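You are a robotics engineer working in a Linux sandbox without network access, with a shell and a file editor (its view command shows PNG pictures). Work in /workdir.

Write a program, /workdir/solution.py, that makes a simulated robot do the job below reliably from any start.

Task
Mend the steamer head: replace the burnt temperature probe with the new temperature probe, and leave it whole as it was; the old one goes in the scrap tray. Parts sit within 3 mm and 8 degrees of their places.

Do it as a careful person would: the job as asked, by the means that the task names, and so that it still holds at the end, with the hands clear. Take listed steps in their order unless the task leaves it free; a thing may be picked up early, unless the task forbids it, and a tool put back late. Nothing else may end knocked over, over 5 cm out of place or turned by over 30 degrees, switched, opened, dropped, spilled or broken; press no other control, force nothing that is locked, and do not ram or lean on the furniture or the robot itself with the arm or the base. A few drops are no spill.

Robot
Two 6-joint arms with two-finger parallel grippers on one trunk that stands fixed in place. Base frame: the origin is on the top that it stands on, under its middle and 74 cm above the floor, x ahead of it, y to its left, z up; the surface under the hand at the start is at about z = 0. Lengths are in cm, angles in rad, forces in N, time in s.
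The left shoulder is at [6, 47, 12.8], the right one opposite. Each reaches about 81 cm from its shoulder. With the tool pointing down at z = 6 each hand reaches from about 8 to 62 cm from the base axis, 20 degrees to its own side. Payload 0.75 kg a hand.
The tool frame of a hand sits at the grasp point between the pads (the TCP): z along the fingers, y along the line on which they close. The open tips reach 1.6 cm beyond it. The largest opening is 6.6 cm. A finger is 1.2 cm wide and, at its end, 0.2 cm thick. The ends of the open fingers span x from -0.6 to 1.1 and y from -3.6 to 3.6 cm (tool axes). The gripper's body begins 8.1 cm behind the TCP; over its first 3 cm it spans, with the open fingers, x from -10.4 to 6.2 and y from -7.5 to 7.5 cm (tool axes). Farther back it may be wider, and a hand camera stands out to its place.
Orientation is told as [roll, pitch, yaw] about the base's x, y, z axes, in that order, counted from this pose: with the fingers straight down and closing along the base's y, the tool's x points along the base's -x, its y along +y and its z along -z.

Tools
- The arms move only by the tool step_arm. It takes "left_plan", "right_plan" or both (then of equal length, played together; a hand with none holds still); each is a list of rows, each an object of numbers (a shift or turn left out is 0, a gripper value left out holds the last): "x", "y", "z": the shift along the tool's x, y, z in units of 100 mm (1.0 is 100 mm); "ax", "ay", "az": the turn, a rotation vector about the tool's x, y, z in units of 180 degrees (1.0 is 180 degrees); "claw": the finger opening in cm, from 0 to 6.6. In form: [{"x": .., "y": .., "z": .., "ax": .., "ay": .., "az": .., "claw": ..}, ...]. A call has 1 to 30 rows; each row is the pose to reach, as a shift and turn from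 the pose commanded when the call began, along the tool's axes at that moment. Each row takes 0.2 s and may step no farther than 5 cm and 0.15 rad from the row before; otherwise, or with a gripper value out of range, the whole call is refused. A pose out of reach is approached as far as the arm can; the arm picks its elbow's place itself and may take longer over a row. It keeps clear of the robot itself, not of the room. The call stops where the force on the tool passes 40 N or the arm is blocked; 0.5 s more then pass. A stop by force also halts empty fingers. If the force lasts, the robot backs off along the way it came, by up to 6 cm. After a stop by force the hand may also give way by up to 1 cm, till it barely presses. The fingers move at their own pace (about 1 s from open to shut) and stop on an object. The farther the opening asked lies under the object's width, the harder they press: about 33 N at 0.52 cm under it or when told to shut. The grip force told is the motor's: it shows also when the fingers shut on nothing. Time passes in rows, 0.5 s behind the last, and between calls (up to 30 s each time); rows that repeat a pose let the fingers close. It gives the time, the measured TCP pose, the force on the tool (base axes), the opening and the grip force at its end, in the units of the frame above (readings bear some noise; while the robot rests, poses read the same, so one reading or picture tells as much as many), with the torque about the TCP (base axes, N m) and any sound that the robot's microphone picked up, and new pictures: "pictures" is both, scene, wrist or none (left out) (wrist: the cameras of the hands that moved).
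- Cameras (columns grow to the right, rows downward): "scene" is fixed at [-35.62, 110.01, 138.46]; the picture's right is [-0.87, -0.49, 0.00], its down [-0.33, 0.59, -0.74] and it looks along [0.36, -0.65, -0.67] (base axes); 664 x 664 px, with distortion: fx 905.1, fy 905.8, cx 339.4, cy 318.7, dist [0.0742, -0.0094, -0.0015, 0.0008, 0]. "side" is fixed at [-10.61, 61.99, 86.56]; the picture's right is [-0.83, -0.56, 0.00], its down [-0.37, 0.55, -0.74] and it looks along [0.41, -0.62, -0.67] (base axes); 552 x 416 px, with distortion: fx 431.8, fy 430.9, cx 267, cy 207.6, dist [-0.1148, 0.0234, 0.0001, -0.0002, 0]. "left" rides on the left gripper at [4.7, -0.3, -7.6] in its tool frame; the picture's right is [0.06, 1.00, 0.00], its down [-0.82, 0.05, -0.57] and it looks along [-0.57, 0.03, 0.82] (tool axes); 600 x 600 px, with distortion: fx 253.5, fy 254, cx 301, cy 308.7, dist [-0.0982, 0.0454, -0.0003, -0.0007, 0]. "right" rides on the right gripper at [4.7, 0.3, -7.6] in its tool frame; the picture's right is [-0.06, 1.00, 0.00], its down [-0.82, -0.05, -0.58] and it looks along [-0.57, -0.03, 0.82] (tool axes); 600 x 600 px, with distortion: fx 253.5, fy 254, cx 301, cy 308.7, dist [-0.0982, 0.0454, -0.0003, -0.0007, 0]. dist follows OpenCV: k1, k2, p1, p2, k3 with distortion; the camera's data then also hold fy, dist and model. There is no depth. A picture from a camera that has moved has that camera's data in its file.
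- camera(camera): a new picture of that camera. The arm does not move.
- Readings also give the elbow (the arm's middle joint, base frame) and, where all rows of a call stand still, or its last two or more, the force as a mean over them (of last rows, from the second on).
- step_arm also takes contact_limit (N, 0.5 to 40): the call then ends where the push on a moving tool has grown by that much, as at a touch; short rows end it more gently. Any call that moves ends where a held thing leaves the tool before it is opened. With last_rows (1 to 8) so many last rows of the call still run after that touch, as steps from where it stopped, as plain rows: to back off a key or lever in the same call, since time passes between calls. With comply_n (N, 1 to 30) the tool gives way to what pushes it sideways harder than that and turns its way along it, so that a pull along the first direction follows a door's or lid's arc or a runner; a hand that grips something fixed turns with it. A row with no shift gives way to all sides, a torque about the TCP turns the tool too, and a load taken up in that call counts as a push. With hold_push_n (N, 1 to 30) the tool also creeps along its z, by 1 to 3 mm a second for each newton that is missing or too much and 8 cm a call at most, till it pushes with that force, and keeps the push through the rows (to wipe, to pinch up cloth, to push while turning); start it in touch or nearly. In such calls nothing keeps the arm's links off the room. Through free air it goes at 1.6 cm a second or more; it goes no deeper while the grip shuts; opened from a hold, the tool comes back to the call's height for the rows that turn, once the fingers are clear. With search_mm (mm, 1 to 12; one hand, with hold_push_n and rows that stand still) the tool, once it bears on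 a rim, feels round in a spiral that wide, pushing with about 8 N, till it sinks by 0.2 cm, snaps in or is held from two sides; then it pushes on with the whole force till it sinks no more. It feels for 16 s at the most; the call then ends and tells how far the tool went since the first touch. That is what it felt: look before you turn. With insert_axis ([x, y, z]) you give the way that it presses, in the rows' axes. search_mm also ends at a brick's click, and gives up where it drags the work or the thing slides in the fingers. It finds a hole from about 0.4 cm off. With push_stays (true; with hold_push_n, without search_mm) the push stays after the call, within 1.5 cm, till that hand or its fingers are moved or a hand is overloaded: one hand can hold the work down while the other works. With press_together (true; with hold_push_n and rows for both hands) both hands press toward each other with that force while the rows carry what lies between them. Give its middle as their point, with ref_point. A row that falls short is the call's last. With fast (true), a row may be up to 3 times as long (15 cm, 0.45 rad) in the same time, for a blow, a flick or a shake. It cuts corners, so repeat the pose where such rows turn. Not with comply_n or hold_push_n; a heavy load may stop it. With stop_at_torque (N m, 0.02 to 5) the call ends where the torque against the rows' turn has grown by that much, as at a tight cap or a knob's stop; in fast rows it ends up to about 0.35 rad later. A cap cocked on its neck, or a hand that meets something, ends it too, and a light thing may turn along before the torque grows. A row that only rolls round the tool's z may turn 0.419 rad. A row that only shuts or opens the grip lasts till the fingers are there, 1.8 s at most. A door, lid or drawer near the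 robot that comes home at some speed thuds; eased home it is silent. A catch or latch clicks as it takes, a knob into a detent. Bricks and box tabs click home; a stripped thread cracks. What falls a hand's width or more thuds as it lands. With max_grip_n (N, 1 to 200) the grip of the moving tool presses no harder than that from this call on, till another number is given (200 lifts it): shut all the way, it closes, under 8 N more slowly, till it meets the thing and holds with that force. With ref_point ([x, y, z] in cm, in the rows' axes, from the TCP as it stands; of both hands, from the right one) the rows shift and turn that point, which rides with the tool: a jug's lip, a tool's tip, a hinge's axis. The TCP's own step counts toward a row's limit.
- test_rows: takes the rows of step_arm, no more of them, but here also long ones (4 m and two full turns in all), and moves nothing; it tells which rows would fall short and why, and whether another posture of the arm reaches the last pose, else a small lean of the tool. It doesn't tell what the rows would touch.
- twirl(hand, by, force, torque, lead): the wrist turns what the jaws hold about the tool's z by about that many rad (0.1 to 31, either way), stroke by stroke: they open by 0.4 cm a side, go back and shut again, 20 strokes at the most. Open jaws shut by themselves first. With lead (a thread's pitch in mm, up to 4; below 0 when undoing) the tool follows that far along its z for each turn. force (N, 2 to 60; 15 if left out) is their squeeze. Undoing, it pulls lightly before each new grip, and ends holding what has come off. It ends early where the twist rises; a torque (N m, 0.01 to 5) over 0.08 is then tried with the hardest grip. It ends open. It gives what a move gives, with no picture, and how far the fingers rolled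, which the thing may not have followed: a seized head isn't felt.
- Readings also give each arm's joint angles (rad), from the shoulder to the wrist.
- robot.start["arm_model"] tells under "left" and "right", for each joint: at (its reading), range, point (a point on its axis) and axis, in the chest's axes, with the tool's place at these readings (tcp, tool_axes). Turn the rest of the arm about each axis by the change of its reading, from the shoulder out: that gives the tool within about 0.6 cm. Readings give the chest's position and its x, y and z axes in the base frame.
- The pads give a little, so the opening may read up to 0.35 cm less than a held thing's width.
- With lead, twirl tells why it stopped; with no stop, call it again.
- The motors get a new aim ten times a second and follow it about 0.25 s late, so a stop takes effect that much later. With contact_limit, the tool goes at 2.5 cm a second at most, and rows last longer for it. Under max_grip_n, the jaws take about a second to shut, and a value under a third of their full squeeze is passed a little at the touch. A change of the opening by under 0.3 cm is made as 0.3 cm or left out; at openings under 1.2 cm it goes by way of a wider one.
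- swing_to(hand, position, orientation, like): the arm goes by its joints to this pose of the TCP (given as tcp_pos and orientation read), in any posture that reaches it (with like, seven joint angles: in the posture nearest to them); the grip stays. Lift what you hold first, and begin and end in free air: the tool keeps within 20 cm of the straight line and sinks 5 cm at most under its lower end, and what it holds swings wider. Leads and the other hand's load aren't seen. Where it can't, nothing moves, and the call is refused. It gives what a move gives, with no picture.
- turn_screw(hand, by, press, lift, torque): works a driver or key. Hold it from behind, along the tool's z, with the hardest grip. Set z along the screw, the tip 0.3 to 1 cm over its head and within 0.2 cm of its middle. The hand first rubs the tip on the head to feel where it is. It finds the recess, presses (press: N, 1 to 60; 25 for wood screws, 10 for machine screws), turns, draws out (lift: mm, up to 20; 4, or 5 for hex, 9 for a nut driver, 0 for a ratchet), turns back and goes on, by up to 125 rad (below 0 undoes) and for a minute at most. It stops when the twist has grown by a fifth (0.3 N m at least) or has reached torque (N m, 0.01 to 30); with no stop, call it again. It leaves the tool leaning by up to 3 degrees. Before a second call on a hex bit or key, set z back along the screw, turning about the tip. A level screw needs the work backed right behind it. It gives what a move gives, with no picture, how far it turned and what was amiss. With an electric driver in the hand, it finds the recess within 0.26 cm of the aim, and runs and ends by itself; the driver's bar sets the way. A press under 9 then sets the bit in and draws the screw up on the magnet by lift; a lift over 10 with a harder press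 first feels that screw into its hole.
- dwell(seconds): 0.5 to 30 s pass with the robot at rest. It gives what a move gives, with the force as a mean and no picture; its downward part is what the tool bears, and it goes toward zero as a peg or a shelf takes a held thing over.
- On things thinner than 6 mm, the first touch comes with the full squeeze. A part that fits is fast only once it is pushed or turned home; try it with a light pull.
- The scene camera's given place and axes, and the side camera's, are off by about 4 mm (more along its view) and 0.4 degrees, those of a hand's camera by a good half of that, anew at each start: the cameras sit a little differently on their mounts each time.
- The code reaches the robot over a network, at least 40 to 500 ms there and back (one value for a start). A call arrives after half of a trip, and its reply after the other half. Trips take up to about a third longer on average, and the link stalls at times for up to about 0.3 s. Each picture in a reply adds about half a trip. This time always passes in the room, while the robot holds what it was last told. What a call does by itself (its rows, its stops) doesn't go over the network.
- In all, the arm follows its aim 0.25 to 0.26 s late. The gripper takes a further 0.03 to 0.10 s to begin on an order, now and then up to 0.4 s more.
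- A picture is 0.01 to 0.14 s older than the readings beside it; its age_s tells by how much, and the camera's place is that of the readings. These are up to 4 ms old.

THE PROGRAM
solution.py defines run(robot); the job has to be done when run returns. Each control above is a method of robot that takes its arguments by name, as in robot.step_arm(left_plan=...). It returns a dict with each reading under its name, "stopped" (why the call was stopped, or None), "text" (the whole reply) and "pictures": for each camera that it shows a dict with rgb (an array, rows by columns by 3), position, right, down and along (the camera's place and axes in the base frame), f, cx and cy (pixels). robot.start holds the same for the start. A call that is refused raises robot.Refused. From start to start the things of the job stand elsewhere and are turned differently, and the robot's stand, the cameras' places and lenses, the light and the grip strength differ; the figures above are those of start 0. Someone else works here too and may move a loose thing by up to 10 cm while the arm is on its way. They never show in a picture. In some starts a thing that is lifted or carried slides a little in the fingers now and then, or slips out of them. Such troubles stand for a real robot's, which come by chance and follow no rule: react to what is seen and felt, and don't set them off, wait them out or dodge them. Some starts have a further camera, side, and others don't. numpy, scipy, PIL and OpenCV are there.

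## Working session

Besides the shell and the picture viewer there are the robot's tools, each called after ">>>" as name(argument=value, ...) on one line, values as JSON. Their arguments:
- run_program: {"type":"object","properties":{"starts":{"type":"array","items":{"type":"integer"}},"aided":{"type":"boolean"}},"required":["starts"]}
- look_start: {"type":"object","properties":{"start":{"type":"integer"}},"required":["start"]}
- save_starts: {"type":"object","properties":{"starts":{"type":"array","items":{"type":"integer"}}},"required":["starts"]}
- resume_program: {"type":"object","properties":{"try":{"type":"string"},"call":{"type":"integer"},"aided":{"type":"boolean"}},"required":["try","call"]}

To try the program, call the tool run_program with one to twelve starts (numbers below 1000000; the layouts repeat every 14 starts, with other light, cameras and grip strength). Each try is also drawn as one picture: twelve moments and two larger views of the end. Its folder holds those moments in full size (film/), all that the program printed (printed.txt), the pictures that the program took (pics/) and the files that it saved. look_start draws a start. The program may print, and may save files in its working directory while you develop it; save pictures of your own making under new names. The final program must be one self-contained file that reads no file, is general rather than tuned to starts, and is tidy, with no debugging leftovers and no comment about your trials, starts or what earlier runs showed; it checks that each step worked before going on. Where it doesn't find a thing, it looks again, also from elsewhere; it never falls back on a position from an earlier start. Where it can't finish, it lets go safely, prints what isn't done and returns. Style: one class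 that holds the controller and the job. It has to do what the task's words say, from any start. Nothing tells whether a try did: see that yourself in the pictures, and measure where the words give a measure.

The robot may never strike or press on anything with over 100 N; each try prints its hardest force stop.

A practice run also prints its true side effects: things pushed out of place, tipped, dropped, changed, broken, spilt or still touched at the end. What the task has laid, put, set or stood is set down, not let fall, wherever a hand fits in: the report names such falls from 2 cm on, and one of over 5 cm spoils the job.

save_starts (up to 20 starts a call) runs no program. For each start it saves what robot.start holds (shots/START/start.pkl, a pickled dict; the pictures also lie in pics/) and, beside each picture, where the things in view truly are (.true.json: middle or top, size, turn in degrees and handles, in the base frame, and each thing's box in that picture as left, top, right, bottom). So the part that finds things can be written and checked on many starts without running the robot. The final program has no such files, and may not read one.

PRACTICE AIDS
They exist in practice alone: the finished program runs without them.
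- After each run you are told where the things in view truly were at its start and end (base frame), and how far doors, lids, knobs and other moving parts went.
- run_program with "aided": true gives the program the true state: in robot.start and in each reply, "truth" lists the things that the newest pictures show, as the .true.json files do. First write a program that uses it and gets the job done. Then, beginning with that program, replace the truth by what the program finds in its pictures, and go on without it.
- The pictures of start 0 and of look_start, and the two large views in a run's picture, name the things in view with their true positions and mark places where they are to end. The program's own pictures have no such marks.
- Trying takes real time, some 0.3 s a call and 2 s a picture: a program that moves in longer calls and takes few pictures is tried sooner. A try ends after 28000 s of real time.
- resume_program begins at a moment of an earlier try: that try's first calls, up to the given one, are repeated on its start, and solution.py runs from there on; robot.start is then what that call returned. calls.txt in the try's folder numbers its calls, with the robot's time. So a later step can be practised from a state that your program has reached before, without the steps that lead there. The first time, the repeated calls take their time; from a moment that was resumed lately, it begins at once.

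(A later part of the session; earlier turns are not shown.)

```bash
cd /workdir && ls && ls src dev && cat mk.sh && wc -l src/*.py
```

```text
__pycache__
dev
dl.sh
mk.sh
mont.py
pics
pr.sh
runs
shots
show_truth.py
solution.py
src
start0
sum.sh
tr.sh
dev:
ba.pkl
ba.py
ba2.pkl
ba2.py
base.py
c1.py
final_v1.py
fing.pkl
fing.py
g1.py
g2.py
g3.py
g4.py
g5.py
g6.py
g7.py
h1.py
h1r.py
h2.py
h3.py
h4.py
h5.py
h6.py
h7.py
h8.py
h9.py
k1.py
k2.py
k3.py
k4.py
k5.py
k6.py
k7.py
k8.py
k9.py
off.py
r1.py
r10.py
r11.py
r12.py
r13.py
r14.py
r2.py
r3.py
r4.py
r5.py
r6.py
r7.py
r8.py
r9.py
stiff.py
sub.py
t1.py
t2.py
t3.py
t4.py
t5.py
t6.py
tail.py
v1.py
vis.py
w1.py
x1.py
x10.py
x11.py
x2.py
x3.py
x4.py
x5.py
x6.py
x7.py
x8.py
x9.py
y1.py
y2.py
y3.py
zoom.py

src:
a_geo.py
b_shapes.py
c_pics.py
d_arm.py
e_job.py
f_steps.py
#!/bin/bash
cd /workdir; if [ -z "$1" ]; then cat src/[a-z]_*.py > solution.py; else cat src/[a-z]_*.py dev/tail.py dev/$1.py > solution.py; fi; python3 -m py_compile solution.py
   88 src/a_geo.py
  264 src/b_shapes.py
  271 src/c_pics.py
  233 src/d_arm.py
  145 src/e_job.py
  335 src/f_steps.py
 1336 total
```

```bash
cd /workdir && cat src/[a-z]_*.py | head -n 520
```

```text
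"""Mend the steamer head: cover off, contact cap off, burnt probe into the scrap tray,
new probe in, cap on, cover on. The right hand does it all, guided by its camera.

Lengths are in cm and angles in rad. Poses are 4x4 matrices. Things are found by laying
the edges of their known shapes over the pictures.
"""
from contextlib import suppress
from dataclasses import dataclass
from itertools import chain, product
from types import SimpleNamespace

import cv2
import numpy as np
from scipy.optimize import least_squares

X, Y, Z = np.eye(3)
inv, norm = np.linalg.inv, np.linalg.norm
TIPS = np.array([.3, 0, 1.4])  # between the finger tips, in the tool frame
NEAR_ERROR = .015               # the share by which a thing in the fingers looks too far off


# ---------------------------------------------------------------- poses

def frame(position=(0, 0, 0), turn=(0, 0, 0)):
    pose = np.eye(4)
    pose[:3, :3] = cv2.Rodrigues(np.array(turn, float))[0]
    pose[:3, 3] = position
    return pose


def axes_frame(position, x, z):
    """The pose with its z axis along z and its x axis as near to x as can be."""
    z = unit(z)
    y = unit(np.cross(z, x))
    pose = frame(position)
    pose[:3, :3] = np.column_stack([np.cross(y, z), y, z])
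    return pose


def unit(vectors):
    return vectors / np.maximum(norm(vectors, axis=-1, keepdims=True), 1e-9)


def carry(pose, points):
    return np.asarray(points, float) @ pose[:3, :3].T + pose[:3, 3]


def gap(goal, pose):
    """The shift and the turn, in base axes, that take pose to goal."""
    turn = goal[:3, :3] @ pose[:3, :3].T
    sine = (turn - turn.T)[[2, 0, 1], [1, 2, 0]] / 2
    angle = np.arctan2(norm(sine), (np.trace(turn) - 1) / 2)
    return np.r_[goal[:3, 3] - pose[:3, 3], unit(sine) * angle]


def nudged(pose, change):
    moved = frame(turn=change[3:]) @ pose
    moved[:3, 3] = pose[:3, 3] + change[:3]
    return moved


def raised(pose, by):
    return frame(by * Z) @ pose


def hand_pose(tips, yaw=np.pi / 2, lean=0.):
    """The TCP pose that has the finger tips there, pointing down. A positive lean brings
    the camera over the tips, a negative one lowers it beside them."""
    return frame(tips, yaw * Z) @ frame(turn=(np.pi + lean) * Y) @ frame(-TIPS)


def heading(pose):
    return np.arctan2(-pose[0, 1], pose[1, 1])


def tilt(pose):
    return np.arccos(np.clip(pose[2, 2], -1, 1))


def slant(tcp):
    return np.pi - tilt(tcp)


def effort(tcp):
    """How far the hand is from pointing straight down, with its camera looking along y."""
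    return slant(tcp) ** 2 + .3 * np.arccos(np.sin(heading(tcp)))


# ---------------------------------------------------------------- shapes
# An edge mark is four vectors: its point, its tangent, the outward direction, and the
# colour weights whose sum falls on the way out (all zero: any change of colour).

LIGHT, RED, BRASS, WHITE, ANY = np.array(
    [(.33, .33, .33), (1, -1, 0), (.3, .7, -1), (0, .4, .6), (0, 0, 0)])


def marks(points, tangents, outward, colour):
    return np.stack(np.broadcast_arrays(points, tangents, outward, colour), 1).astype(float)


def placed(edge, pose):
    return marks(carry(pose, edge[:, 0]), edge[:, 1] @ pose[:3, :3].T, edge[:, 2] @ pose[:3, :3].T,
                 edge[:, 3])


def outline(circles, z, colour, spacing=.3):
    """Marks round the convex hull of circles (x, y, r), listed counter-clockwise."""
    circles = np.array(circles, float)
    steps = np.roll(circles, -1, 0) - circles
    lengths = np.maximum(np.hypot(*steps.T[:2]), 1e-9)
    normals = np.arctan2(steps[:, 1], steps[:, 0]) - np.arccos(-steps[:, 2] / lengths)
    found = []
    for i, circle in enumerate(circles):
        span = (normals[i] - normals[i - 1]) % (2 * np.pi) or 2 * np.pi
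        found += [(*circle, normals[i - 1] + span * t) for t in spread(span * circle[2] / spacing)]
        found += [(*circle + t * steps[i], normals[i]) for t in spread(lengths[i] / spacing)]
    x, y, r, angle = np.transpose(found)
    outward = np.c_[np.cos(angle), np.sin(angle), 0 * angle]
    points = np.c_[x, y, z + 0 * x] + r[:, None] * outward
    return marks(points, np.cross(Z, outward), outward, colour)


def spread(count):
    count = round(count)
    return (np.arange(count) + .5) / max(count, 1)


def box(x0, x1, y0, y1, r=0.):
    return [(x1 - r, y0 + r, r), (x1 - r, y1 - r, r), (x0 + r, y1 - r, r), (x0 + r, y0 + r, r)]


def dee(half_width, back, corner, nose, nose_radius):
    side, y = half_width - corner, back + corner
    return [(side, y, corner), (0, nose - nose_radius, nose_radius), (-side, y, corner)]


def beyond(border, points):
    """How far the points lie outside a level, convex outline."""
    return (points @ border[:, 2].T - (border[:, 0] * border[:, 2]).sum(1)).max(1)


def sight(edge, eye, z):
    """Where the lines of sight to the marks pass the height z."""
    points = edge[:, 0]
    return points + (eye - points) * ((z - points[:, 2]) / (eye[2] - points[:, 2]))[:, None]


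def far_side(edge, eye):
    return edge[((eye - edge[:, 0]) * edge[:, 2]).sum(1) < 0]


def near_side(edge, eye):
    return edge[((eye - edge[:, 0]) * edge[:, 2]).sum(1) > 0]


# The head's frame is on the table under the probe's bore, with y towards the nose.
# The cover's frame is the head's when the cover is home.
FLOOR_Z, PROBE_SEAT_Z, CAP_SEAT_Z, BORE_Z = 1.3, 1.45, 2.6, 3.37
COVER_FOOT_Z, RIM_Z, TOP_Z, HANDLE_Z = 4.5, 4.91, 7.32, 8.66
MAT = outline(box(-8.4, 8.4, -12.39, 13.36), .3, RED, .6)
COVER_PARK, CAP_PARK = frame((-16.6, 2, -COVER_FOOT_Z)), frame((0, 4.4, FLOOR_Z))
RIM_IN = outline(dee(5.98, -8.8, 1.6, 9.4, 5.22), RIM_Z, -LIGHT, .6)
RIM_OUT = outline(dee(6.31, -9.13, 1.92, 9.72, 5.54), RIM_Z, WHITE, .6)
PLATE_PARTS = [outline([(0, 0, 2.275)], 1.47, BRASS)] + [
    outline([(0, 0, 1.22), (x, y, .69)], 1.47, BRASS)
    for x, y in ((-2.96, -4.35), (1.19, -3.96), (-2.37, 4.16))]
PLATE = np.concatenate([
    part[np.all([beyond(other, part[:, 0]) > .15 for other in PLATE_PARTS if other is not part], 0)]
    for part in PLATE_PARTS])
TERMINAL = outline(box(-1.28, 1.28, 7, 8.52), 2.94, LIGHT)
COVER_TOP = outline(dee(6.67, -9.49, 2.3, 10.09, 5.92), TOP_Z, ANY, .6)
HANDLE, HANDLE_FOOT = (outline(box(-.78, .78, -2.7, 2.78, .2), z, RED, .15)
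                       for z in (HANDLE_Z, TOP_Z))
VENTS = np.concatenate([outline(box(-2.18, 2.18, y - .108, y + .108), TOP_Z, -LIGHT, .4)
                        for y in -7.614 + .593 * np.arange(6)])

TRAY_Z, TRAY_FLOOR_Z = 2.2, .4
TRAY_RIM, TRAY_FOOT = (outline(box(-5.5, 5.5, -4.25, 4.25, 1.), z, RED - LIGHT, .5)
                       for z in (TRAY_Z, 0))
TRAY_OPENING = np.array(list(product(np.arange(-4.9, 5, .1), np.arange(-3.7, 3.8, .1), [TRAY_Z])))
TRAY_INSIDE = outline([(0, 0, 1.5)], TRAY_FLOOR_Z, ANY)[:, 0]

# Turned parts: (radius, height) from the foot up.
CAP = np.array([(0, 0), (1.48, 0), (1.48, .87), (1.08, 1.35), (1.08, 3.82), (.94, 3.99), (0, 3.99)])
STUB = np.array([(0, 0), (.25, 0), (.25, 1.72), (.14, 1.88), (0, 1.88)])
WIRE = np.array([(0, 1.9), (.14, 1.9), (.14, 2.6), (0, 2.6)])
STUBS = [frame((x, 0, 2.99), -np.pi / 2 * X) for x in (-.39, .39)]
PROBE = np.array([(0, 0), (.22, 0), (.37, .18), (.37, 1.6), (.49, 1.65), (.58, 1.87), (.58, 4.13),
                  (.49, 4.24), (.2, 4.25), (.2, 4.61), (.1, 4.69), (0, 4.69)])
CAP_CREASES = np.concatenate([outline([(0, 0, r)], z, ANY, .17) for r, z in CAP[[2, 4, 5]]])
RING, SCORCH = (3.505, 3.795), (2.3, 2.95)  # the red band on the new probe, the grey one on the old
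RING_Z = np.mean(RING)

# How the hand may lean from the axis of a part, and spin about it, to grip it.
COVER_LEANS, COVER_SPINS = [0, .25, -.25, .5], [0, np.pi]
CAP_LEANS, CAP_SPINS = [0, .25, -.25, .5, -.5, .7, -.7], [0, .3, -.3, .6, -.6]
FISHING_LEANS = np.outer([np.pi / 2, 1.25, 1.9, .95], [1, -1]).ravel()
PROBE_SPINS = np.arange(24) * np.pi / 12

# The directions in which the axis of a fallen part is tried.
FALLEN_AXES = [frame(turn=2 * np.pi * part * Z)[:3, :3] @ (np.sin(angle), 0, np.cos(angle))
               for angle in (0, .3, .6, .9, 1.2, np.pi / 2, 1.72)
               for part in spread(1 + 23 * np.sin(angle))]

# The finger on the +y side, measured from half the opening: lines of its outline.
FINGER = np.array([
    [(.5, -.01, 1.406), (.072, -.004, 1.42), (0, -1, 0)],
    [(.891, .209, 1.47), (1.319, 1.099, -.628), (0, 0, 1)],
    [(-.204, .035, 1.064), (-1.334, .351, -2), (0, -1, 0)]])


def hand_points(opening):
    """Corners of the fingers and of the gripper's body, in the tool frame."""
    tip = np.array([(-.1, 0, 1.4), (.7, 0, 1.4), (-.1, .25, 1.4), (.7, .25, 1.4)])
    root = np.array([(-1.7, .4, -3), (1.8, .4, -3), (-1.7, 2, -3), (1.8, 2, -3)])
    finger = np.concatenate(np.linspace(tip, root, 9)) + opening / 2 * Y
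    body = [(x, y, -7.4) for x in np.linspace(-10.4, 6.2, 9) for y in np.linspace(-7.5, 7.5, 9)]
    return np.concatenate([finger, finger * [1, -1, 1], body])


def lying(way):
    """The poses of a probe that lies over the origin with its top that way, either side up."""
    return [axes_frame(.58 * Z - 2.6 * way, side * np.cross(way, Z), way) for side in (1, -1)]


def within(profile, points):
    radius = np.interp(points[..., 2], profile[1:-1, 1], profile[1:-1, 0], 0, 0)
    return norm(points[..., :2], axis=-1) < radius - .03


def cover_height(points):
    """The height of the parked cover under points in its frame."""
    return np.select([beyond(HANDLE, points) < .4, beyond(COVER_TOP, points) < .3],
                     [HANDLE_Z - COVER_FOOT_Z, TOP_Z - COVER_FOOT_Z], 0)


def tray_height(points):
    outside = beyond(TRAY_RIM, points)
    return np.select([outside > 0, outside > -.4], [0, TRAY_Z], TRAY_FLOOR_Z)


def head_height(points):
    """The height of the open head, or of the table, under points in the head's frame."""
    x, y = points[:, :2].T
    radius = np.hypot(x, y)
    regions = [((abs(x - 4.25) < 1.8) & (abs(y + 15) < 5.7), 5),        # the hose stub
               (beyond(MAT, points) > 0, 0), (beyond(RIM_OUT, points) > .3, .3),
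               (beyond(RIM_IN, points) > -.1, RIM_Z), (radius < 1, BORE_Z), (radius < 1.5, CAP_SEAT_Z),
               ((x > 2.7) & (y < -2.8), 4), ((abs(x) < 1.4) & (y > 6.9), 3)]  # the inlet, the terminal
    return np.select(*zip(*regions), FLOOR_Z)


def mat_edges(eye, z):
    clear = beyond(COVER_TOP, sight(MAT, eye, z)) > .3
    x, y = MAT[:, 0, :2].T
    bare = ~((y < -12) & (x > -2.5)) & ~((y > 13) & (abs(x) < 2.5))
    return MAT[clear & bare & (beyond(COVER_TOP, sight(MAT, eye, 3)) > .3)]


def cover_edges(eye):
    vents = VENTS[beyond(HANDLE, sight(VENTS, eye, HANDLE_Z)) > .2]
    return np.concatenate([far_side(COVER_TOP, eye), far_side(HANDLE, eye),
                           near_side(HANDLE_FOOT, eye), vents])


def closed_head_edges(eye):
    return np.concatenate([mat_edges(eye, TOP_Z), cover_edges(eye)])


def open_head_edges(eye):
    inner = np.concatenate([PLATE, far_side(TERMINAL, eye)])
    seen = beyond(RIM_IN, sight(inner, eye, RIM_Z)) < -.2
    for z, radius in ((2.6, 1.7), (3.4, 1.7), (5, 1.3), (6.6, 1.3)):
        seen &= norm(sight(inner, eye, z)[:, :2], axis=1) > radius
    return np.concatenate([mat_edges(eye, RIM_Z), RIM_IN, far_side(RIM_OUT, eye), inner[seen]])


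def tray_edges(eye):
    return np.concatenate([far_side(TRAY_RIM, eye), near_side(TRAY_FOOT, eye)])


def finger_edges(opening):
    return np.concatenate([
        marks((a + np.outer(spread(count), b - a) + opening / 2 * Y) * side, (b - a) * side,
              out * side, -LIGHT)
        for (a, b, out), count in zip(FINGER, (6, 12, 14)) for side in (X + Y + Z, X - Y + Z)])


def silhouette(profile, eye, colour):
    """Marks on the outer contour of a turned part, as seen from eye."""
    radius, z = profile.T
    distance, bearing = np.hypot(*eye[:2]), np.arctan2(eye[1], eye[0])
    steps = np.diff(profile, axis=0)
    faces = unit(steps[:, ::-1] * [1, -1])
    found = []
    for start, step, (sideways, upward) in zip(profile, steps, faces):
        cosine = (start[0] * sideways - (eye[2] - start[1]) * upward) / (distance * sideways + 1e-9)
        for angle in bearing + np.arccos(cosine) * np.array([1, -1]) if abs(cosine) < 1 else ():
            out = np.array([np.cos(angle), np.sin(angle), 0])
            found += [((start[0] + t * step[0]) * out + (start[1] + t * step[1]) * Z,
                       step[0] * out + step[1] * Z, sideways * out + upward * Z, colour)
                      for t in spread(norm(step) / .2)]
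    found = [np.reshape(found, (-1, 4, 3))]
    for i in range(1, len(profile) - 1):
        ring = outline([(0, 0, radius[i])], z[i], colour, .18)
        below, above = (face[0] * ring[:, 2] + face[1] * Z for face in faces[i - 1:i + 1])
        facing = [((eye - ring[:, 0]) * side).sum(1) for side in (below, above)]
        ring[:, 2] = below + above
        found.append(ring[facing[0] * facing[1] < 0])
    found = np.concatenate(found)
    return found[clear_of(profile, found[:, 0], eye)]


def clear_of(profile, points, eye, behind=5):
    """Which lines of sight to the points, and that far behind them, miss the turned part."""
    line = points[:, None] + unit(eye - points)[:, None] * np.arange(-behind, 5, .2)[:, None]
    return ~within(profile, line).any(1)


def cap_edges(eye):
    stubs, wires = [], []
    for pose in STUBS:
        local = carry(inv(pose), eye)
        stubs.append(placed(silhouette(STUB, local, -LIGHT), pose))
        wire = silhouette(WIRE, local, RED)
        wires.append(placed(wire[wire[:, 1, 2] != 0], pose))
    found = np.concatenate([silhouette(CAP, eye, -LIGHT)] + stubs)
    for profile, pose in [(CAP, np.eye(4))] + [(STUB, pose) for pose in STUBS]:
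        found = found[clear_of(profile, carry(inv(pose), found[:, 0]), carry(inv(pose), eye))]
    wires = np.concatenate(wires)
    creases = near_side(CAP_CREASES, eye) if eye[2] > 4.5 else CAP_CREASES[:0]
    return np.concatenate([found, creases, wires[clear_of(CAP, wires[:, 0], eye, behind=0)]])


def band_edges(eye, heights, colour):
    found = []
    for way, z in zip((-Z, Z), heights):
        ring = outline([(0, 0, .6)], z, colour, .12)
        ring = ring[(unit(eye - ring[:, 0]) * ring[:, 2]).sum(1) > .15]
        ring[:, 2] = way
        found.append(ring)
    return np.concatenate(found)


def burnt_probe_edges(eye):
    return np.concatenate([silhouette(PROBE, eye, -LIGHT), band_edges(eye, SCORCH, -RED - LIGHT)])


def new_probe_edges(eye):
    return np.concatenate([silhouette(PROBE, eye, ANY), band_edges(eye, RING, RED)])


# ---------------------------------------------------------------- pictures

def project(view, points, pose=np.eye(4)):
    """Pixels of points given in the frame pose."""
    local = carry(inv(view.camera) @ pose, points)
    x, y = np.moveaxis(local[..., :2] / np.maximum(local[..., 2:], 1e-3), -1, 0)
    k1, k2, p1, p2, k3 = view.distortion
    r = x * x + y * y
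    gain = 1 + r * (k1 + r * (k2 + r * k3))
    bent = np.stack([x * gain + 2 * p1 * x * y + p2 * (r + 2 * x * x),
                     y * gain + 2 * p2 * x * y + p1 * (r + 2 * y * y)], -1)
    return bent * view.lens.diagonal()[:2] + view.lens[:2, 2]


def on_level(view, pixels, z):
    """The points at the height z that the pixels show."""
    flat = cv2.undistortPoints(np.reshape(pixels, (-1, 1, 2)).astype(float), view.lens,
                               view.distortion)[:, 0]
    rays = np.c_[flat, np.ones(len(flat))] @ view.camera[:3, :3].T
    eye = view.camera[:3, 3]
    return eye + rays * ((z - eye[2]) / np.minimum(rays[:, 2], -1e-3))[:, None]


def sample(image, pixels):
    pixels = np.clip(pixels, -9999, 9999).astype(np.float32)
    return cv2.remap(image, pixels[..., 0], pixels[..., 1], cv2.INTER_LINEAR)


def find_edges(view, edge, pose, reach):
    """Search across each visible mark for its edge: gives the marks' points, their normals
    in the picture, the pixels found, and whether an edge was there at all."""
    pixels = project(view, edge[:, 0], pose)
    seen = sample(view.free, pixels[None])[0] > 250
    edge, pixels = edge[seen], pixels[seen]
    if not len(edge):
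        return edge[:, 0], pixels, pixels, seen[seen]
    along = unit(project(view, edge[:, 0] + .01 * edge[:, 1], pose) - pixels)
    normals = along[:, ::-1] * [1, -1]
    outward = project(view, edge[:, 0] + .01 * edge[:, 2], pose) - pixels
    normals *= np.sign((outward * normals).sum(1))[:, None]
    steps = np.arange(-reach - 1.5, reach + 1.6, .5)
    line = pixels[:, None] + steps[:, None] * normals[:, None]
    colours = np.mean([sample(view.image, line + side * along[:, None]) for side in (-1.5, 0, 1.5)], 0)
    change, steps = colours[:, :-4] - colours[:, 4:], steps[2:-2]
    fall = np.where(edge[:, 3].any(1)[:, None], (change * edge[:, None, 3]).sum(2),
                    norm(change, axis=2) / 1.7)
    peaks = (fall[:, 1:-1] >= fall[:, :-2]) & (fall[:, 1:-1] > fall[:, 2:]) & (fall[:, 1:-1] > 3)
    peak = np.argmax(peaks * fall[:, 1:-1] * np.exp(-(steps[1:-1] / reach) ** 2), 1)
    index = np.arange(len(edge))
    a, b, c = (fall[index, peak + k] for k in range(3))
    offsets = steps[peak + 1] + .25 * np.clip((a - c) / np.minimum(a - 2 * b + c, -1e-6), -1, 1)
    return edge[:, 0], normals, pixels + offsets[:, None] * normals, peaks[index, peak]


def fit(views, shape, guess, doubt, reach, pivot=None, tries=1):
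    """Refine the pose of a shape in the views. doubt is how far the guess may be off along
    and about the axes of pivot (the guess itself if none), reach how many pixels to search.
    Also gives how many of the visible marks then lie on an edge, and their share."""
    pivot = guess if pivot is None else pivot
    local, doubt = inv(pivot) @ guess, np.repeat(doubt, 6 // len(doubt))

    def posed(change):
        return pivot @ frame(change[:3], change[3:]) @ local

    def misses(change, found):
        pose = posed(change)
        return np.concatenate([((project(view, points, pose) - pixels) * normals).sum(1)
                               for view, (points, normals, pixels, _) in zip(views, found)])

    def refine(change):
        for width in np.geomspace(reach, 2.5, 5):
            pose = posed(change)
            found = [find_edges(view, (shape or view.shape)((inv(pose) @ view.camera)[:3, 3]),
                                pose, width) for view in views]
            real, miss = np.concatenate([item[3] for item in found]), misses(change, found)
            slope = np.column_stack([misses(change + step, found) - miss
                                     for step in np.eye(6) * 1e-4]) * 1e4
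            for _ in range(3):
                weighted = slope.T * real / (1 + (miss / (width / 5)) ** 2)
                change = change - np.linalg.solve(weighted @ slope + np.diag(doubt ** -2),
                                                  weighted @ miss + change / doubt ** 2)
                miss = misses(change, found)
        hits = np.sum(real * np.exp(-miss ** 2))
        return SimpleNamespace(change=change, pose=posed(change), hits=hits,
                               share=hits / max(len(real), 1))

    starts = np.random.default_rng(0).normal(size=(tries, 6)) * doubt * .7
    starts[0] = 0
    found = best(map(refine, starts))
    if tries > 1 and found.share > .3:
        hops = np.diag(doubt)[:3]
        found = best([found, *map(refine, found.change + np.r_[hops, -hops])])
    return found


def best(fits, share=0, hits=0):
    """The best of the fits that are that good, or None."""
    return max((found for found in fits if found.share >= share and found.hits >= hits),
               key=lambda found: found.hits * found.share, default=None)


def make_view(picture, opening):
    """A picture with its lens, and a mask of what the fingers leave free."""
    rgb = np.asarray(picture['rgb'])
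    rows, columns = np.indices(rgb.shape[:2])
    down, across = rows - picture['cy'], columns - picture['cx']
    free = np.hypot(down, across) < 350
    free[:8] = free[-8:] = free[:, :8] = free[:, -8:] = False
    slot = 12 * opening - 3 + np.maximum(down + 24, 0) * (.03 + .06 * opening)
    free &= (abs(across - 5 - .06 * down) < slot) | (down < -68 + .2 * (abs(across) - 12 * opening))
    return SimpleNamespace(
        image=cv2.GaussianBlur(rgb.astype(np.float32), (0, 0), .7),
        free=free.astype(np.uint8) * 255, opening=opening,
        lens=np.array([[picture['f'], 0, picture['cx']], [0, picture['fy'], picture['cy']], Z]),
        distortion=np.array(picture['dist'], float),
        camera=axes_frame(picture['position'], picture['right'], np.array(picture['along'])))


def patches(view, mask, z):
    """The patches of a mask as rectangles at the height z: the pose of each on the table,
    with y along its longer side, its length and its width."""
    mask = (mask & (view.free > 0)).astype(np.uint8)
    for contour in cv2.findContours(mask, cv2.RETR_EXTERNAL, cv2.CHAIN_APPROX_NONE)[0]:
        if len(contour) > 5:
            points = on_level(view, contour, z)[:, :2].astype(np.float32)
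            (x, y), sides, angle = cv2.minAreaRect(points)
            yaw = np.radians(angle - 90 * (sides[0] > sides[1]))
            if x < 52 and norm((x, y) - view.camera[:2, 3]) < 32:
                yield frame((x, y, 0), yaw * Z), max(sides), min(sides)


def reddish(view, low, high):
    """Where green is between these shares of red; pink is left out."""
    red, green, blue = np.moveaxis(view.image, 2, 0)
    return ((green > low * red) & (green < high * red) & (red - green > 18)
            & (blue < green + .1 * red))


def cover_guesses(view, heights=(-COVER_FOOT_Z, -1.5, 1.5)):
    """Poses of the cover at each orange patch that is as large as its handle."""
    for height in heights:
        for pose, length, width in patches(view, reddish(view, .3, .66), height + HANDLE_Z - .4):
            if 4 < length < 8.5 and 1 < width < 3.5:
                yield raised(pose, height)
                yield raised(pose, height) @ frame(turn=np.pi * Z)


def tray_guesses(view):
    """Poses of the tray at each solid patch of deep red that may be it or a part of it."""
    mask = reddish(view, 0, .42)
    for pose, length, width in patches(view, mask, TRAY_Z / 2):
        middle = sample(mask.astype(np.float32), project(view, TRAY_INSIDE, pose)[None]).mean()
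        if 6 < length < 17 and 3.5 < width < 13 and middle > .5:
            yield pose
            yield pose @ frame(turn=np.pi / 2 * Z)


def scrap_area(view, tray):
    """How many square cm of the tray's opening show something darker than it, and not red."""
    red, green, _ = sample(view.image, project(view, TRAY_OPENING, tray)[None])[0].T
    free = sample(view.free, project(view, TRAY_OPENING, tray)[None])[0] > 0
    return .01 * np.sum(free & (green > .66 * red) & (red < .85 * np.median(red)))


def redness(colours):
    return (colours[..., 0] - colours[..., 1:].max(-1)) / (colours[..., 0] + 15)
```

```bash
cd /workdir && cat src/[a-z]_*.py | sed -n '521,1000p'
```

```text
def colours_along(view, pose, heights):
    """The colours of a probe at these heights, on the side that faces the camera."""
    facing = .59 * unit(carry(inv(pose), view.camera[:3, 3]) * [1, 1, 0])
    return sample(view.image, project(view, np.outer(heights, Z) + facing, pose)[None])[0]


def looks_new(view, pose):
    """Whether a probe at that pose has a pale body and a red ring."""
    colours = colours_along(view, pose, [RING_Z, 2.35, 2.7, 3.05])
    red = redness(colours)
    return red[1:].max() < min(red[0] - .13, .25) and colours[1:, 1].min() > colours[0, 1]


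def looks_burnt(view, pose):
    """Whether a probe at that pose has a band that is dark, and darker than its body."""
    band, *body = colours_along(view, pose, [np.mean(SCORCH), 3.2, 3.6, 4]).mean(1)
    return band < min(.87 * np.mean(body), .35 * np.percentile(view.image[view.free > 0].mean(1), 75))


def new_probe_guesses(view, ground):
    """Poses of the probe, standing or lying, at each red streak as large as its ring."""
    mask = cv2.morphologyEx(redness(view.image), cv2.MORPH_TOPHAT, np.ones((11, 11))) > .13
    for level, height in product((0, FLOOR_Z, TOP_Z - COVER_FOOT_Z), (RING_Z, 1)):
        for pose, length, width in patches(view, mask, level + height):
            if not .6 < length < 2 or width > 1.1 or abs(ground(pose[None, :3, 3]) - level) > .8:
                continue
            if height == RING_Z:
                away = unit((pose[:3, 3] - view.camera[:3, 3]) * [1, 1, 0])
                yield frame(pose[:3, 3] + .4 * away + level * Z)
            else:
                for side in (1, -1):
                    yield pose @ frame((level + .7) * Z, side * np.pi / 2 * Y) @ frame(-RING_Z * Z)


def likeness(view, light, spines, radii, tint):
    """How plainly a dark, turned part shows along each of many parallel spines: even, of its
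    own tint, and darker than all round it. light is the logarithm of the picture."""
    axis, ray = unit(spines[0, 1] - spines[0, 0]), unit(spines[:, 3:4] - view.camera[:3, 3])
    side = unit(np.cross(axis, ray))
    ends = np.cross(ray, side) * [[-1], [1]]
    flanks = side.repeat(len(radii), 1)
    outward = np.concatenate([flanks, -flanks, ends], 1)
    border = np.concatenate([spines + radii * side, spines - radii * side, spines[:, [0, -1]]
                             + ends * abs(ray @ axis)[..., None] * radii[[0, -1]]], 1)
    inside, outside = (sample(light, project(view, border + by * outward)).mean(2)
                       for by in (-.25, .25))
    body = sample(light, project(view, spines[:, 2:5] + .7 * radii[2:5] * np.cross(axis, side)))
    stain = np.median(np.maximum(abs(np.diff(body) + tint) - .1, 0).sum(2), 1)
    score = np.clip(outside - inside, -.2, .4).mean(1) - .3 * inside.std(1) - stain
    return np.nan_to_num(np.maximum(score, -.1))


def dark_guesses(views, part, place, ground):
    """Try a dark, turned part in all poses on the ground around a place, and give those that
    the views bear out best."""
    heights = np.linspace(.05, .95, 6) * part.profile[-1, 1]
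    radii = np.interp(heights, part.profile[1:-1, 1], part.profile[1:-1, 0])[:, None]
    steps = np.arange(-11, 11, .15)
    grid = np.stack(np.broadcast_arrays(steps, steps[:, None], 0), -1) + place * [1, 1, 0]
    relief = ground(grid.reshape(-1, 3)).reshape(grid.shape[:2]).astype(np.float32)
    middles = grid[20:-20:2, 20:-20:2]
    lights = [np.log(np.where(view.free[..., None], view.image + 10, np.nan)) for view in views]
    found = []
    for axis in FALLEN_AXES:
        spines = middles.reshape(-1, 1, 3) + np.outer(heights - heights.mean(), axis)
        undersides = spines[..., 2] - radii.T * norm(axis[:2])
        rises = sample(relief, (spines - grid[0, 0])[..., :2] / .15) - undersides
        spines[..., 2] += rises.max(1)[:, None]
        scores = [likeness(view, light, spines, radii, part.tint).reshape(middles.shape[:2])
                  for view, light in zip(views, lights)]
        scores = sum(score + cv2.dilate(score, None) for score in scores).ravel()
        if part.profile is PROBE and axis[2] < 1:  # unless it stands, it is borne at both ends
            scores -= abs(rises[:, :3].max(1) - rises[:, 3:].max(1)) > .5
        found += [(scores[i], spines[i].mean(0), axis) for i in np.argsort(-scores)[:10]]
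    given = []
    for _, middle, axis in sorted(found, key=lambda item: -item[0]):
        if len(given) < 24 and all(norm(middle - at) > .8 or axis @ way < .85 for at, way in given):
            given.append((middle, axis))
            yield axes_frame(middle - heights.mean() * axis, np.cross(Z + .3 * Y, axis), axis)


@dataclass(eq=False)
class Part:
    name: str
    edges: object               # gives its edge marks as seen from a point
    middle: np.ndarray
    share: float                # the least part of its edges that must show
    slack: float                # how far one view may correct its place
    width: float = 0            # the opening of the fingers on it
    grip: float = 0             # the height of their tips on it
    aloft: float = 0            # the height at which it is carried
    profile: np.ndarray = None
    guesses: object = None      # gives poses at which it may show in a view, by its colour
    looks: object = None        # tells whether it has the right colours at a pose in a view
    tint: tuple = None          # for dark parts: the logarithms of red / green and green / blue
    home: np.ndarray = None     # where it sits in the head
    pose: np.ndarray = None     # where it last was
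    rest: np.ndarray = None     # where it can be set down after a mishap
    seated: bool = False        # heard to snap home, or seen there
    tried: tuple = ()           # the poses at which it has been looked for
    misses: tuple = ()          # the poses of the hand at which it could not be gripped


# ---------------------------------------------------------------- the robot and its job

class Mishap(Exception):
    """Something went amiss; the step is begun again, with a new look."""


class ProbeSwap:
    JOINTS = [0, 1, 3, 4, 5, 6]
    STIFFNESS = np.array([30, 30, 35, 10, 10, 5]) * 1e3  # N cm per rad

    def __init__(self, robot):
        self.robot = robot
        self.model = robot.start['arm_model']['right']
        self.chest = frame(robot.start['chest position'])
        self.chest[:3, :3] = np.transpose(robot.start['chest axes'])
        self.heard = ''
        self.take_reading(robot.start)
        self.aim = self.joints                  # the joint angles last commanded
        self.bias = np.zeros(6)                 # true minus read joint angles
        self.sag = np.radians([-.1, -.3, -.1, .3, -.1, -.1])    # aim minus reading at rest ...
        self.play = np.radians([.18, .5, .4, .22, .35, .17])    # ... give or take the friction
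        self.way = np.zeros(6)                  # the way each joint last turned
        self.mount = inv(self.tcp) @ make_view(robot.start['pictures']['right'], 0).camera
        self.shoulder = carry(self.chest, self.model['point'][1])
        self.album = []                         # the latest views
        self.head, self.head_edges = None, closed_head_edges
        self.cover = Part('head cover', cover_edges, 8 * Z, share=.55, slack=.4, width=1.52,
                          grip=7.65, aloft=3.4, guesses=cover_guesses)
        self.cap = Part('contact cap', cap_edges, 2 * Z, share=.42, slack=.12, width=2.02,
                        grip=2.3, aloft=7.1, profile=CAP, tint=(.12, .13))
        self.old = Part('burnt probe', burnt_probe_edges, 2.4 * Z, share=.42, slack=.12, width=1.06,
                        grip=2.7, aloft=6.2, profile=PROBE, looks=looks_burnt, tint=(.3, .24))
        self.new = Part('new probe', new_probe_edges, 2.4 * Z, share=.5, slack=.12, width=1.06,
                        grip=2.9, aloft=6.6, profile=PROBE, looks=looks_new,
                        guesses=lambda view: new_probe_guesses(view, self.ground))
        self.tray = Part('scrap tray', tray_edges, Z, share=.5, slack=.4, guesses=tray_guesses)
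        self.held = self.hold = None            # the part in the hand, and its pose there

    # ---- the arm

    def kinematics(self, joints):
        """The TCP pose at these joint angles, the Jacobian, and where the elbow is."""
        model, pose, points, axes = self.model, self.chest, [], []
        for index, angle in zip(self.JOINTS, joints):
            point, axis = np.array(model['point'][index]), unit(np.array(model['axis'][index]))
            points.append(carry(pose, point))
            axes.append(pose[:3, :3] @ axis)
            pose = pose @ frame(point, axis * (angle - model['at'][index])) @ frame(-point)
        tool_axes = np.array(model['tool_axes'])
        pose = pose @ axes_frame(model['tcp'], tool_axes[0], tool_axes[2])
        return pose, np.c_[np.cross(axes, pose[:3, 3] - points), axes].T, points[2]

    def joints_for(self, goal, joints):
        for _ in range(12):
            pose, jacobian, _ = self.kinematics(joints)
            step = np.linalg.solve(jacobian, gap(goal, pose))
            joints = joints + step / max(1, norm(step) / .5)
            if norm(step) < 1e-4:
                break
        return joints

    @property
    def tcp(self):
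        return self.kinematics(self.joints + self.bias)[0]

    def take_reading(self, reply):
        roll, pitch, yaw = reply['right_orientation']
        pose = (frame(reply['right_tcp_pos'], yaw * Z) @ frame(turn=pitch * Y)
                @ frame(turn=roll * X) @ frame(turn=np.pi * Y))
        self.joints = self.joints_for(pose, np.array(reply['right_joint angles'])[self.JOINTS])
        self.opening = reply['right_opening']
        self.heard += str(reply.get('heard') or '')
        self.reply = reply

    def send(self, aims, claw=None, **options):
        """Play rows of joint aims; false if the call was stopped."""
        for first in range(0, len(aims), 30):
            aim, origin, rows = self.aim, inv(self.kinematics(self.aim)[0]), []
            for self.aim in aims[first:first + 30]:
                change = gap(origin @ self.kinematics(self.aim)[0], np.eye(4))
                values = np.r_[change[:3] / 10, change[3:] / np.pi].tolist()
                rows.append(dict(zip(('x', 'y', 'z', 'ax', 'ay', 'az'), values)))
                if claw is not None:
                    rows[-1]['claw'] = claw
            try:
                self.take_reading(self.robot.step_arm(right_plan=rows, **options))
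            except self.robot.Refused as refusal:
                self.aim = aim
                raise Mishap(f'a move was refused ({refusal})') from None
            if self.reply['stopped']:
                self.aim = self.joints
            if self.empty_handed() or 'left the tool' in str(self.reply['stopped']):
                raise Mishap('a part slipped out of the fingers')
            if self.reply['stopped']:
                return False
        return True

    def empty_handed(self):
        """Whether the fingers have shut further than the held part would let them."""
        return self.held is not None and self.opening < self.held.width - .4

    def move(self, goal, step=3., claw=None, free=True):
        """Go straight to a true pose, taking up the play of each joint as it turns back."""
        start, joints = self.tcp, self.joints + self.bias
        change = gap(goal, start)
        count = int(max(norm(change[:3]) / step, norm(change[3:]) / .1)) + 1
        aims, reached, run = [self.aim], joints, np.zeros(6)
        for part in np.r_[np.arange(1, count) / count, 1 - .3 / count, 1]:
            joints = self.joints_for(nudged(start, part * change), joints)
            turning = abs(joints - reached) > .0006
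            way = np.where(turning, np.sign(joints - reached), self.way)
            run = run * (way == self.way) + turning * abs(joints - reached)
            self.way, reached = way, np.where(turning, joints, reached)
            aims.append(np.where(turning, joints - self.bias + self.sag + self.play * way, aims[-1]))
        done = self.send(aims[1:] + aims[-1:], claw)
        if free:
            if not done:
                raise Mishap('the hand met something on its way')
            short = (run > 0) * np.clip(reached - self.bias - self.joints, -.008, .008)
            self.sag = self.sag + .5 * short
            self.play = np.clip(self.play + .12 * short * self.way, .001, .015)
        return done

    def settle(self, goal, step=3., tolerance=.15, point=TIPS):
        """Move, then correct till the point (in the tool frame) is where goal has it."""
        for _ in range(5):
            self.move(goal, step)
            if (norm(carry(goal, point) - carry(self.tcp, point)) < tolerance
                    and norm(gap(goal, self.tcp)[3:]) < .02):
                break

    def travel(self, goal, height=11.5, claw=None):
        """Go across with the finger tips at least that high, unless goal is close by."""
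        start = self.tcp
        if norm(carry(goal, TIPS)[:2] - carry(start, TIPS)[:2]) > 2.5:
            for pose in (start, goal):
                lacking = height - carry(pose, TIPS)[2]
                if lacking > .3:
                    self.move(raised(pose, lacking))
        self.move(goal, claw=claw)

    def reaches(self, goal):
        """Whether the arm takes this pose with its elbow and its wrist well bent, and with
        the elbow clear of the wall beside the table."""
        bearing = self.bearing(goal[:3, 3])
        roll = (bearing - heading(goal) + np.pi) % (2 * np.pi) - np.pi
        joints = self.joints_for(goal, np.array([bearing, .3, 1.6, 0, 1, roll]))
        low, high = np.transpose(self.model['range'])[:, self.JOINTS]
        pose, _, elbow = self.kinematics(joints)
        return (norm(gap(goal, pose)) < .01 and joints[2] > .8 and joints[4] > .3
                and np.all(elbow[:2] > self.shoulder[:2] - (15, 5.5))
                and np.all((joints > low + .15) & (joints < high - .15)))

    def bearing(self, point):
        return np.arctan2(*(point - self.shoulder)[1::-1])

    def lower(self, goal, past, step=.3):
        """Feel straight down towards goal and at most that far past it, till something bears
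        the hand; gives how far over goal that was. It steers without turning a joint back."""
        start, steer, pushes = self.joints + self.bias, np.zeros(3), []
        change = self.joints_for(raised(goal, -past), start) - start
        self.way = np.where(abs(change) > .003, np.sign(change), self.way)
        for height in np.arange(self.tcp[2, 3] - goal[2, 3], -past, -step) - step:
            joints, before = self.joints_for(frame(steer + height * Z) @ goal, start), self.tcp
            done = self.send([joints - self.bias + self.sag + self.play * self.way] * 2)
            miss = gap(raised(goal, height), self.tcp)[:3]
            steer = (.8 * steer + .5 * miss) * [1, 1, 0]
            pushes.append(self.reply['right_wrist_force'][2])
            borne = gap(before, self.tcp)[2] < step / 2 and pushes[-1] > np.median(pushes) + 6
            if borne or miss[2] < -.45 or not done:
                break
        return self.tcp[2, 3] - goal[2, 3]

    def press(self, goal, limit):
        """Push straight down over goal, ever harder, till something snaps or the force that
        is read nears the limit; then ease off. True if it snapped."""
        force = 7
        while 'snap' not in self.heard and force < 1.6 * limit:
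            force += 5
            joints = self.joints_for(raised(goal, self.tcp[2, 3] - goal[2, 3]), self.joints + self.bias)
            torques = -force * self.kinematics(joints)[1][2]
            aim = joints - self.bias + self.sag + torques / self.STIFFNESS
            if not self.send([aim] * 3) or norm(self.reply['right_wrist_force']) > limit:
                break
        self.relax()
        return 'snap' in self.heard

    def relax(self):
        aim = self.joints + self.sag
        self.send([(self.aim + aim) / 2, aim])

    def fingers(self, opening, force=200):
        return self.send([self.aim] * 3, opening, max_grip_n=force)

    # ---- the camera

    def snapshot(self):
        self.send([self.aim], pictures='wrist')
        view = make_view(self.reply['pictures']['right'], self.opening)
        view.tcp = self.tcp
        view.camera = view.tcp @ self.mount
        return view

    def look(self):
        """A new view. Where it shows the head, that corrects the joint readings."""
        view = self.snapshot()
        if self.head_edges and norm(carry(view.tcp, TIPS)[:2] - self.head[:2, 3]) < 11:
            found = fit([view], self.head_edges, self.head, (.25, .015), 9, view.camera, 12)
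            found = fit([view], self.head_edges, found.pose, (.25, .015), 3, view.camera)
            if found.share > .55 and found.hits > 70:
                self.correct(view, found.pose)
        self.album = self.album[-11:] + [view]
        return view

    def correct(self, view, head_seen):
        view.tcp = self.head @ inv(head_seen) @ view.tcp
        view.camera = view.tcp @ self.mount
        self.bias = self.joints_for(view.tcp, self.joints + self.bias) - self.joints

    def calibrate_camera(self):
        """Find where the camera truly sits on the hand, from the outline of the fingers."""
        views = []
        for opening in (1.5, 4, 6.6):
            self.fingers(opening)
            view = self.snapshot()
            view.free[:], view.camera = 255, self.mount
            view.shape = lambda eye, opening=self.opening: finger_edges(opening)
            views.append(view)
        found = fit(views, None, np.eye(4), (.2, .2, .5, .004, .004, .004), 14, self.mount, 8)
        if found.share < .5:
            raise Mishap('the fingers do not show clearly')
        self.mount = inv(found.pose) @ self.mount

    # ---- finding things

    def sweep(self):
        """Go through the poses from which the table is searched."""
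        for y, z, lean in ((-10, 13, -.45), (2, 13, -.45), (-38, 19, 0), (-24, 19, -.2),
                           (-18, 13, -.45), (-46, 19, 0), (-4, 19, 0), (11, 13, -.6)):
            for x in (35, 22 if y > -30 else 28):
                pose = hand_pose((x, y, z), lean=lean)
                if self.reaches(pose):
                    self.travel(pose, 13, None if self.held else 6.6)
                    yield

    def head_in(self, view):
        """The pose at which the closed head shows in a view, or None."""
        fits = [fit([view], closed_head_edges, guess, (.4, .035), 12, view.camera, 10)
                for guess in cover_guesses(view, [0])]
        found = best(fits, .6, 120)
        return found and fit([view], closed_head_edges, found.pose, (.4, .035), 3, view.camera).pose

    def survey(self):
        """Find the head, and with it the errors of the joint readings."""
        self.travel(hand_pose((30, -25, 20), 0))
        self.calibrate_camera()
        for _ in chain([None], self.sweep()):
            head = self.head_in(self.snapshot())
            if head is not None:
                break
        else:
            raise Mishap('the steamer head was not found')
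        head, sightings = frame((*head[:2, 3], 0), heading(head) * Z), []
        for tips, yaw in (((-2, -6, 18), 0), ((-2, 8, 18), 0), ((-9, 3, 19), np.pi / 2)):
            self.travel(head @ hand_pose(tips, yaw))
            view = self.snapshot()
            seen = self.head_in(view)
            if seen is not None:
                sightings.append((view, seen, self.joints))
        if not sightings or sightings[-1][0] is not view:
            raise Mishap('the steamer head does not show clearly')

        def strain(change):
            """Small where one small set of joint errors explains all the sightings."""
            pose = head @ frame((*change[:2], 0), change[2] * Z)
            biases = np.array([self.joints_for(pose @ inv(seen) @ view.tcp, joints) - joints
                               for view, seen, joints in sightings]) * [4, 3, 2, 1, 1, 1]
            return np.r_[biases.mean(0), 10 * (biases - biases.mean(0)).ravel()]

        change = least_squares(strain, np.zeros(3)).x
        self.head = self.cover.pose = self.cover.home = head @ frame((*change[:2], 0), change[2] * Z)
        self.cap.pose = self.cap.home = raised(self.head, CAP_SEAT_Z)
        self.old.pose = self.old.home = self.new.home = raised(self.head, PROBE_SEAT_Z)
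        for view, seen, _ in sightings:
            self.correct(view, seen)
            self.album.append(view)
        return True

    def doubt(self, part, pose):
        """How far a rough pose of the part may be off, along and about its own axes."""
        if part is self.tray:
            return 1.2, 1.2, .1, .01, .01, .25
        if part is self.cover:
            return .6, .6, .8, .15, .15, .12
        if part is self.cap:
            return .5, .5, .3, .15, .15, .2
        if tilt(pose) < .1:
            return .4, .4, .15, .02, .02, .001
        return .4, .4, .4, .08, .08, .001

    def spot(self, part, views, guesses, share):
        """The best fit of a part near one of the guesses, or None."""
        fits = [fit(views, part.edges, guess, self.doubt(part, guess), 9, tries=8) for guess in guesses]
        if part.looks:
            fits = [found for found in fits if any(part.looks(view, found.pose) for view in views)]
        return best(fits, share, 80 if part is self.cover else 20)

    def inspect(self, part, hint):
        """Two views of a place, from different sides."""
        middle = carry(hint, part.middle)
        bearing, views = self.bearing(middle), []
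        height = max(middle[2] + 5.5, 9) + 5 * (part is self.tray)
        for yaw in (bearing - .7, min(bearing + .7, np.pi / 2)):
            for lean, back in ((-.25, 0), (0, 0), (0, -4), (0, -8), (-.45, 2), (-.6, 6), (-.7, 12)):
                tips = np.r_[middle[:2], height] - back * frame(turn=bearing * Z)[:3, 0]
                tips[0] = min(tips[0], 39)
                if self.reaches(hand_pose(tips, yaw, lean)):
                    self.travel(hand_pose(tips, yaw, lean), claw=None if self.held else 6.6)
                    views.append(self.look())
                    break
        return views

    def confirm(self, part, views, hint):
        """The pose of the part near the hint if every view bears it out, else None."""
        rough = views and self.spot(part, views, [hint], part.share / 2)
        if rough:
            fits = [self.refit(part, view, rough.pose) for view in views]
            shares = [found.share / part.share for found in fits]
            if np.mean(shares) > 1 and min(shares) > .75:
                return fits[-1].pose

    def refit(self, part, view, pose):
        return fit([view], part.edges, pose, (part.slack, part.slack / 15), 6, tries=4)

    def search(self, part):
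        """Go over the table; gives views, each time with poses at which the part may show."""
        if part.guesses:
            for view in chain(self.album[::-1], (self.look() for _ in self.sweep())):
                yield [view], part.guesses(view)
            return
        last = part.pose[:3, 3] * [1, 1, 0]
        places = np.array([last, *product((21, 32, 43), range(-45, 10, 12), [0])])
        places = sorted(places, key=lambda place: norm(place - last))
        for place in places[:3] if part is self.cap else places:  # its wires keep the cap close by
            views = self.inspect(part, frame(place))
            if views:
                yield views, dark_guesses(views, part, place, self.ground)

    def hints(self, part):
        """Poses at which the part may be: where it last was, its seat or resting place if
        that is close by, where it shows plainly, and last where it seems to show."""
        faint = []
        if part.pose is not None:
            yield part.pose
            for pose in (part.home, part.rest):
                if pose is not None and norm(gap(pose, part.pose)[:2]) < 3:
                    yield pose
        for views, guesses in self.search(part):
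            found = self.spot(part, views, guesses, part.share * .8)
            if found and found.share > part.share + .08 and found.hits > 35:
                yield found.pose
            elif found:
                faint.append(found)
        for found in sorted(faint, key=lambda found: -found.hits * found.share)[:5]:
            yield found.pose

    def locate(self, part):
        """Find a part and see it from two sides; gives its pose."""
        for hint in self.hints(part):
            if all(norm(gap(hint, old)) > .3 for old in part.tried):
                part.tried += (hint,)
                pose = self.confirm(part, self.inspect(part, hint), hint)
                if pose is not None:
                    part.pose, part.tried = pose, ()
                    return pose
        part.tried = ()
        raise Mishap(f'the {part.name} was not found')
```

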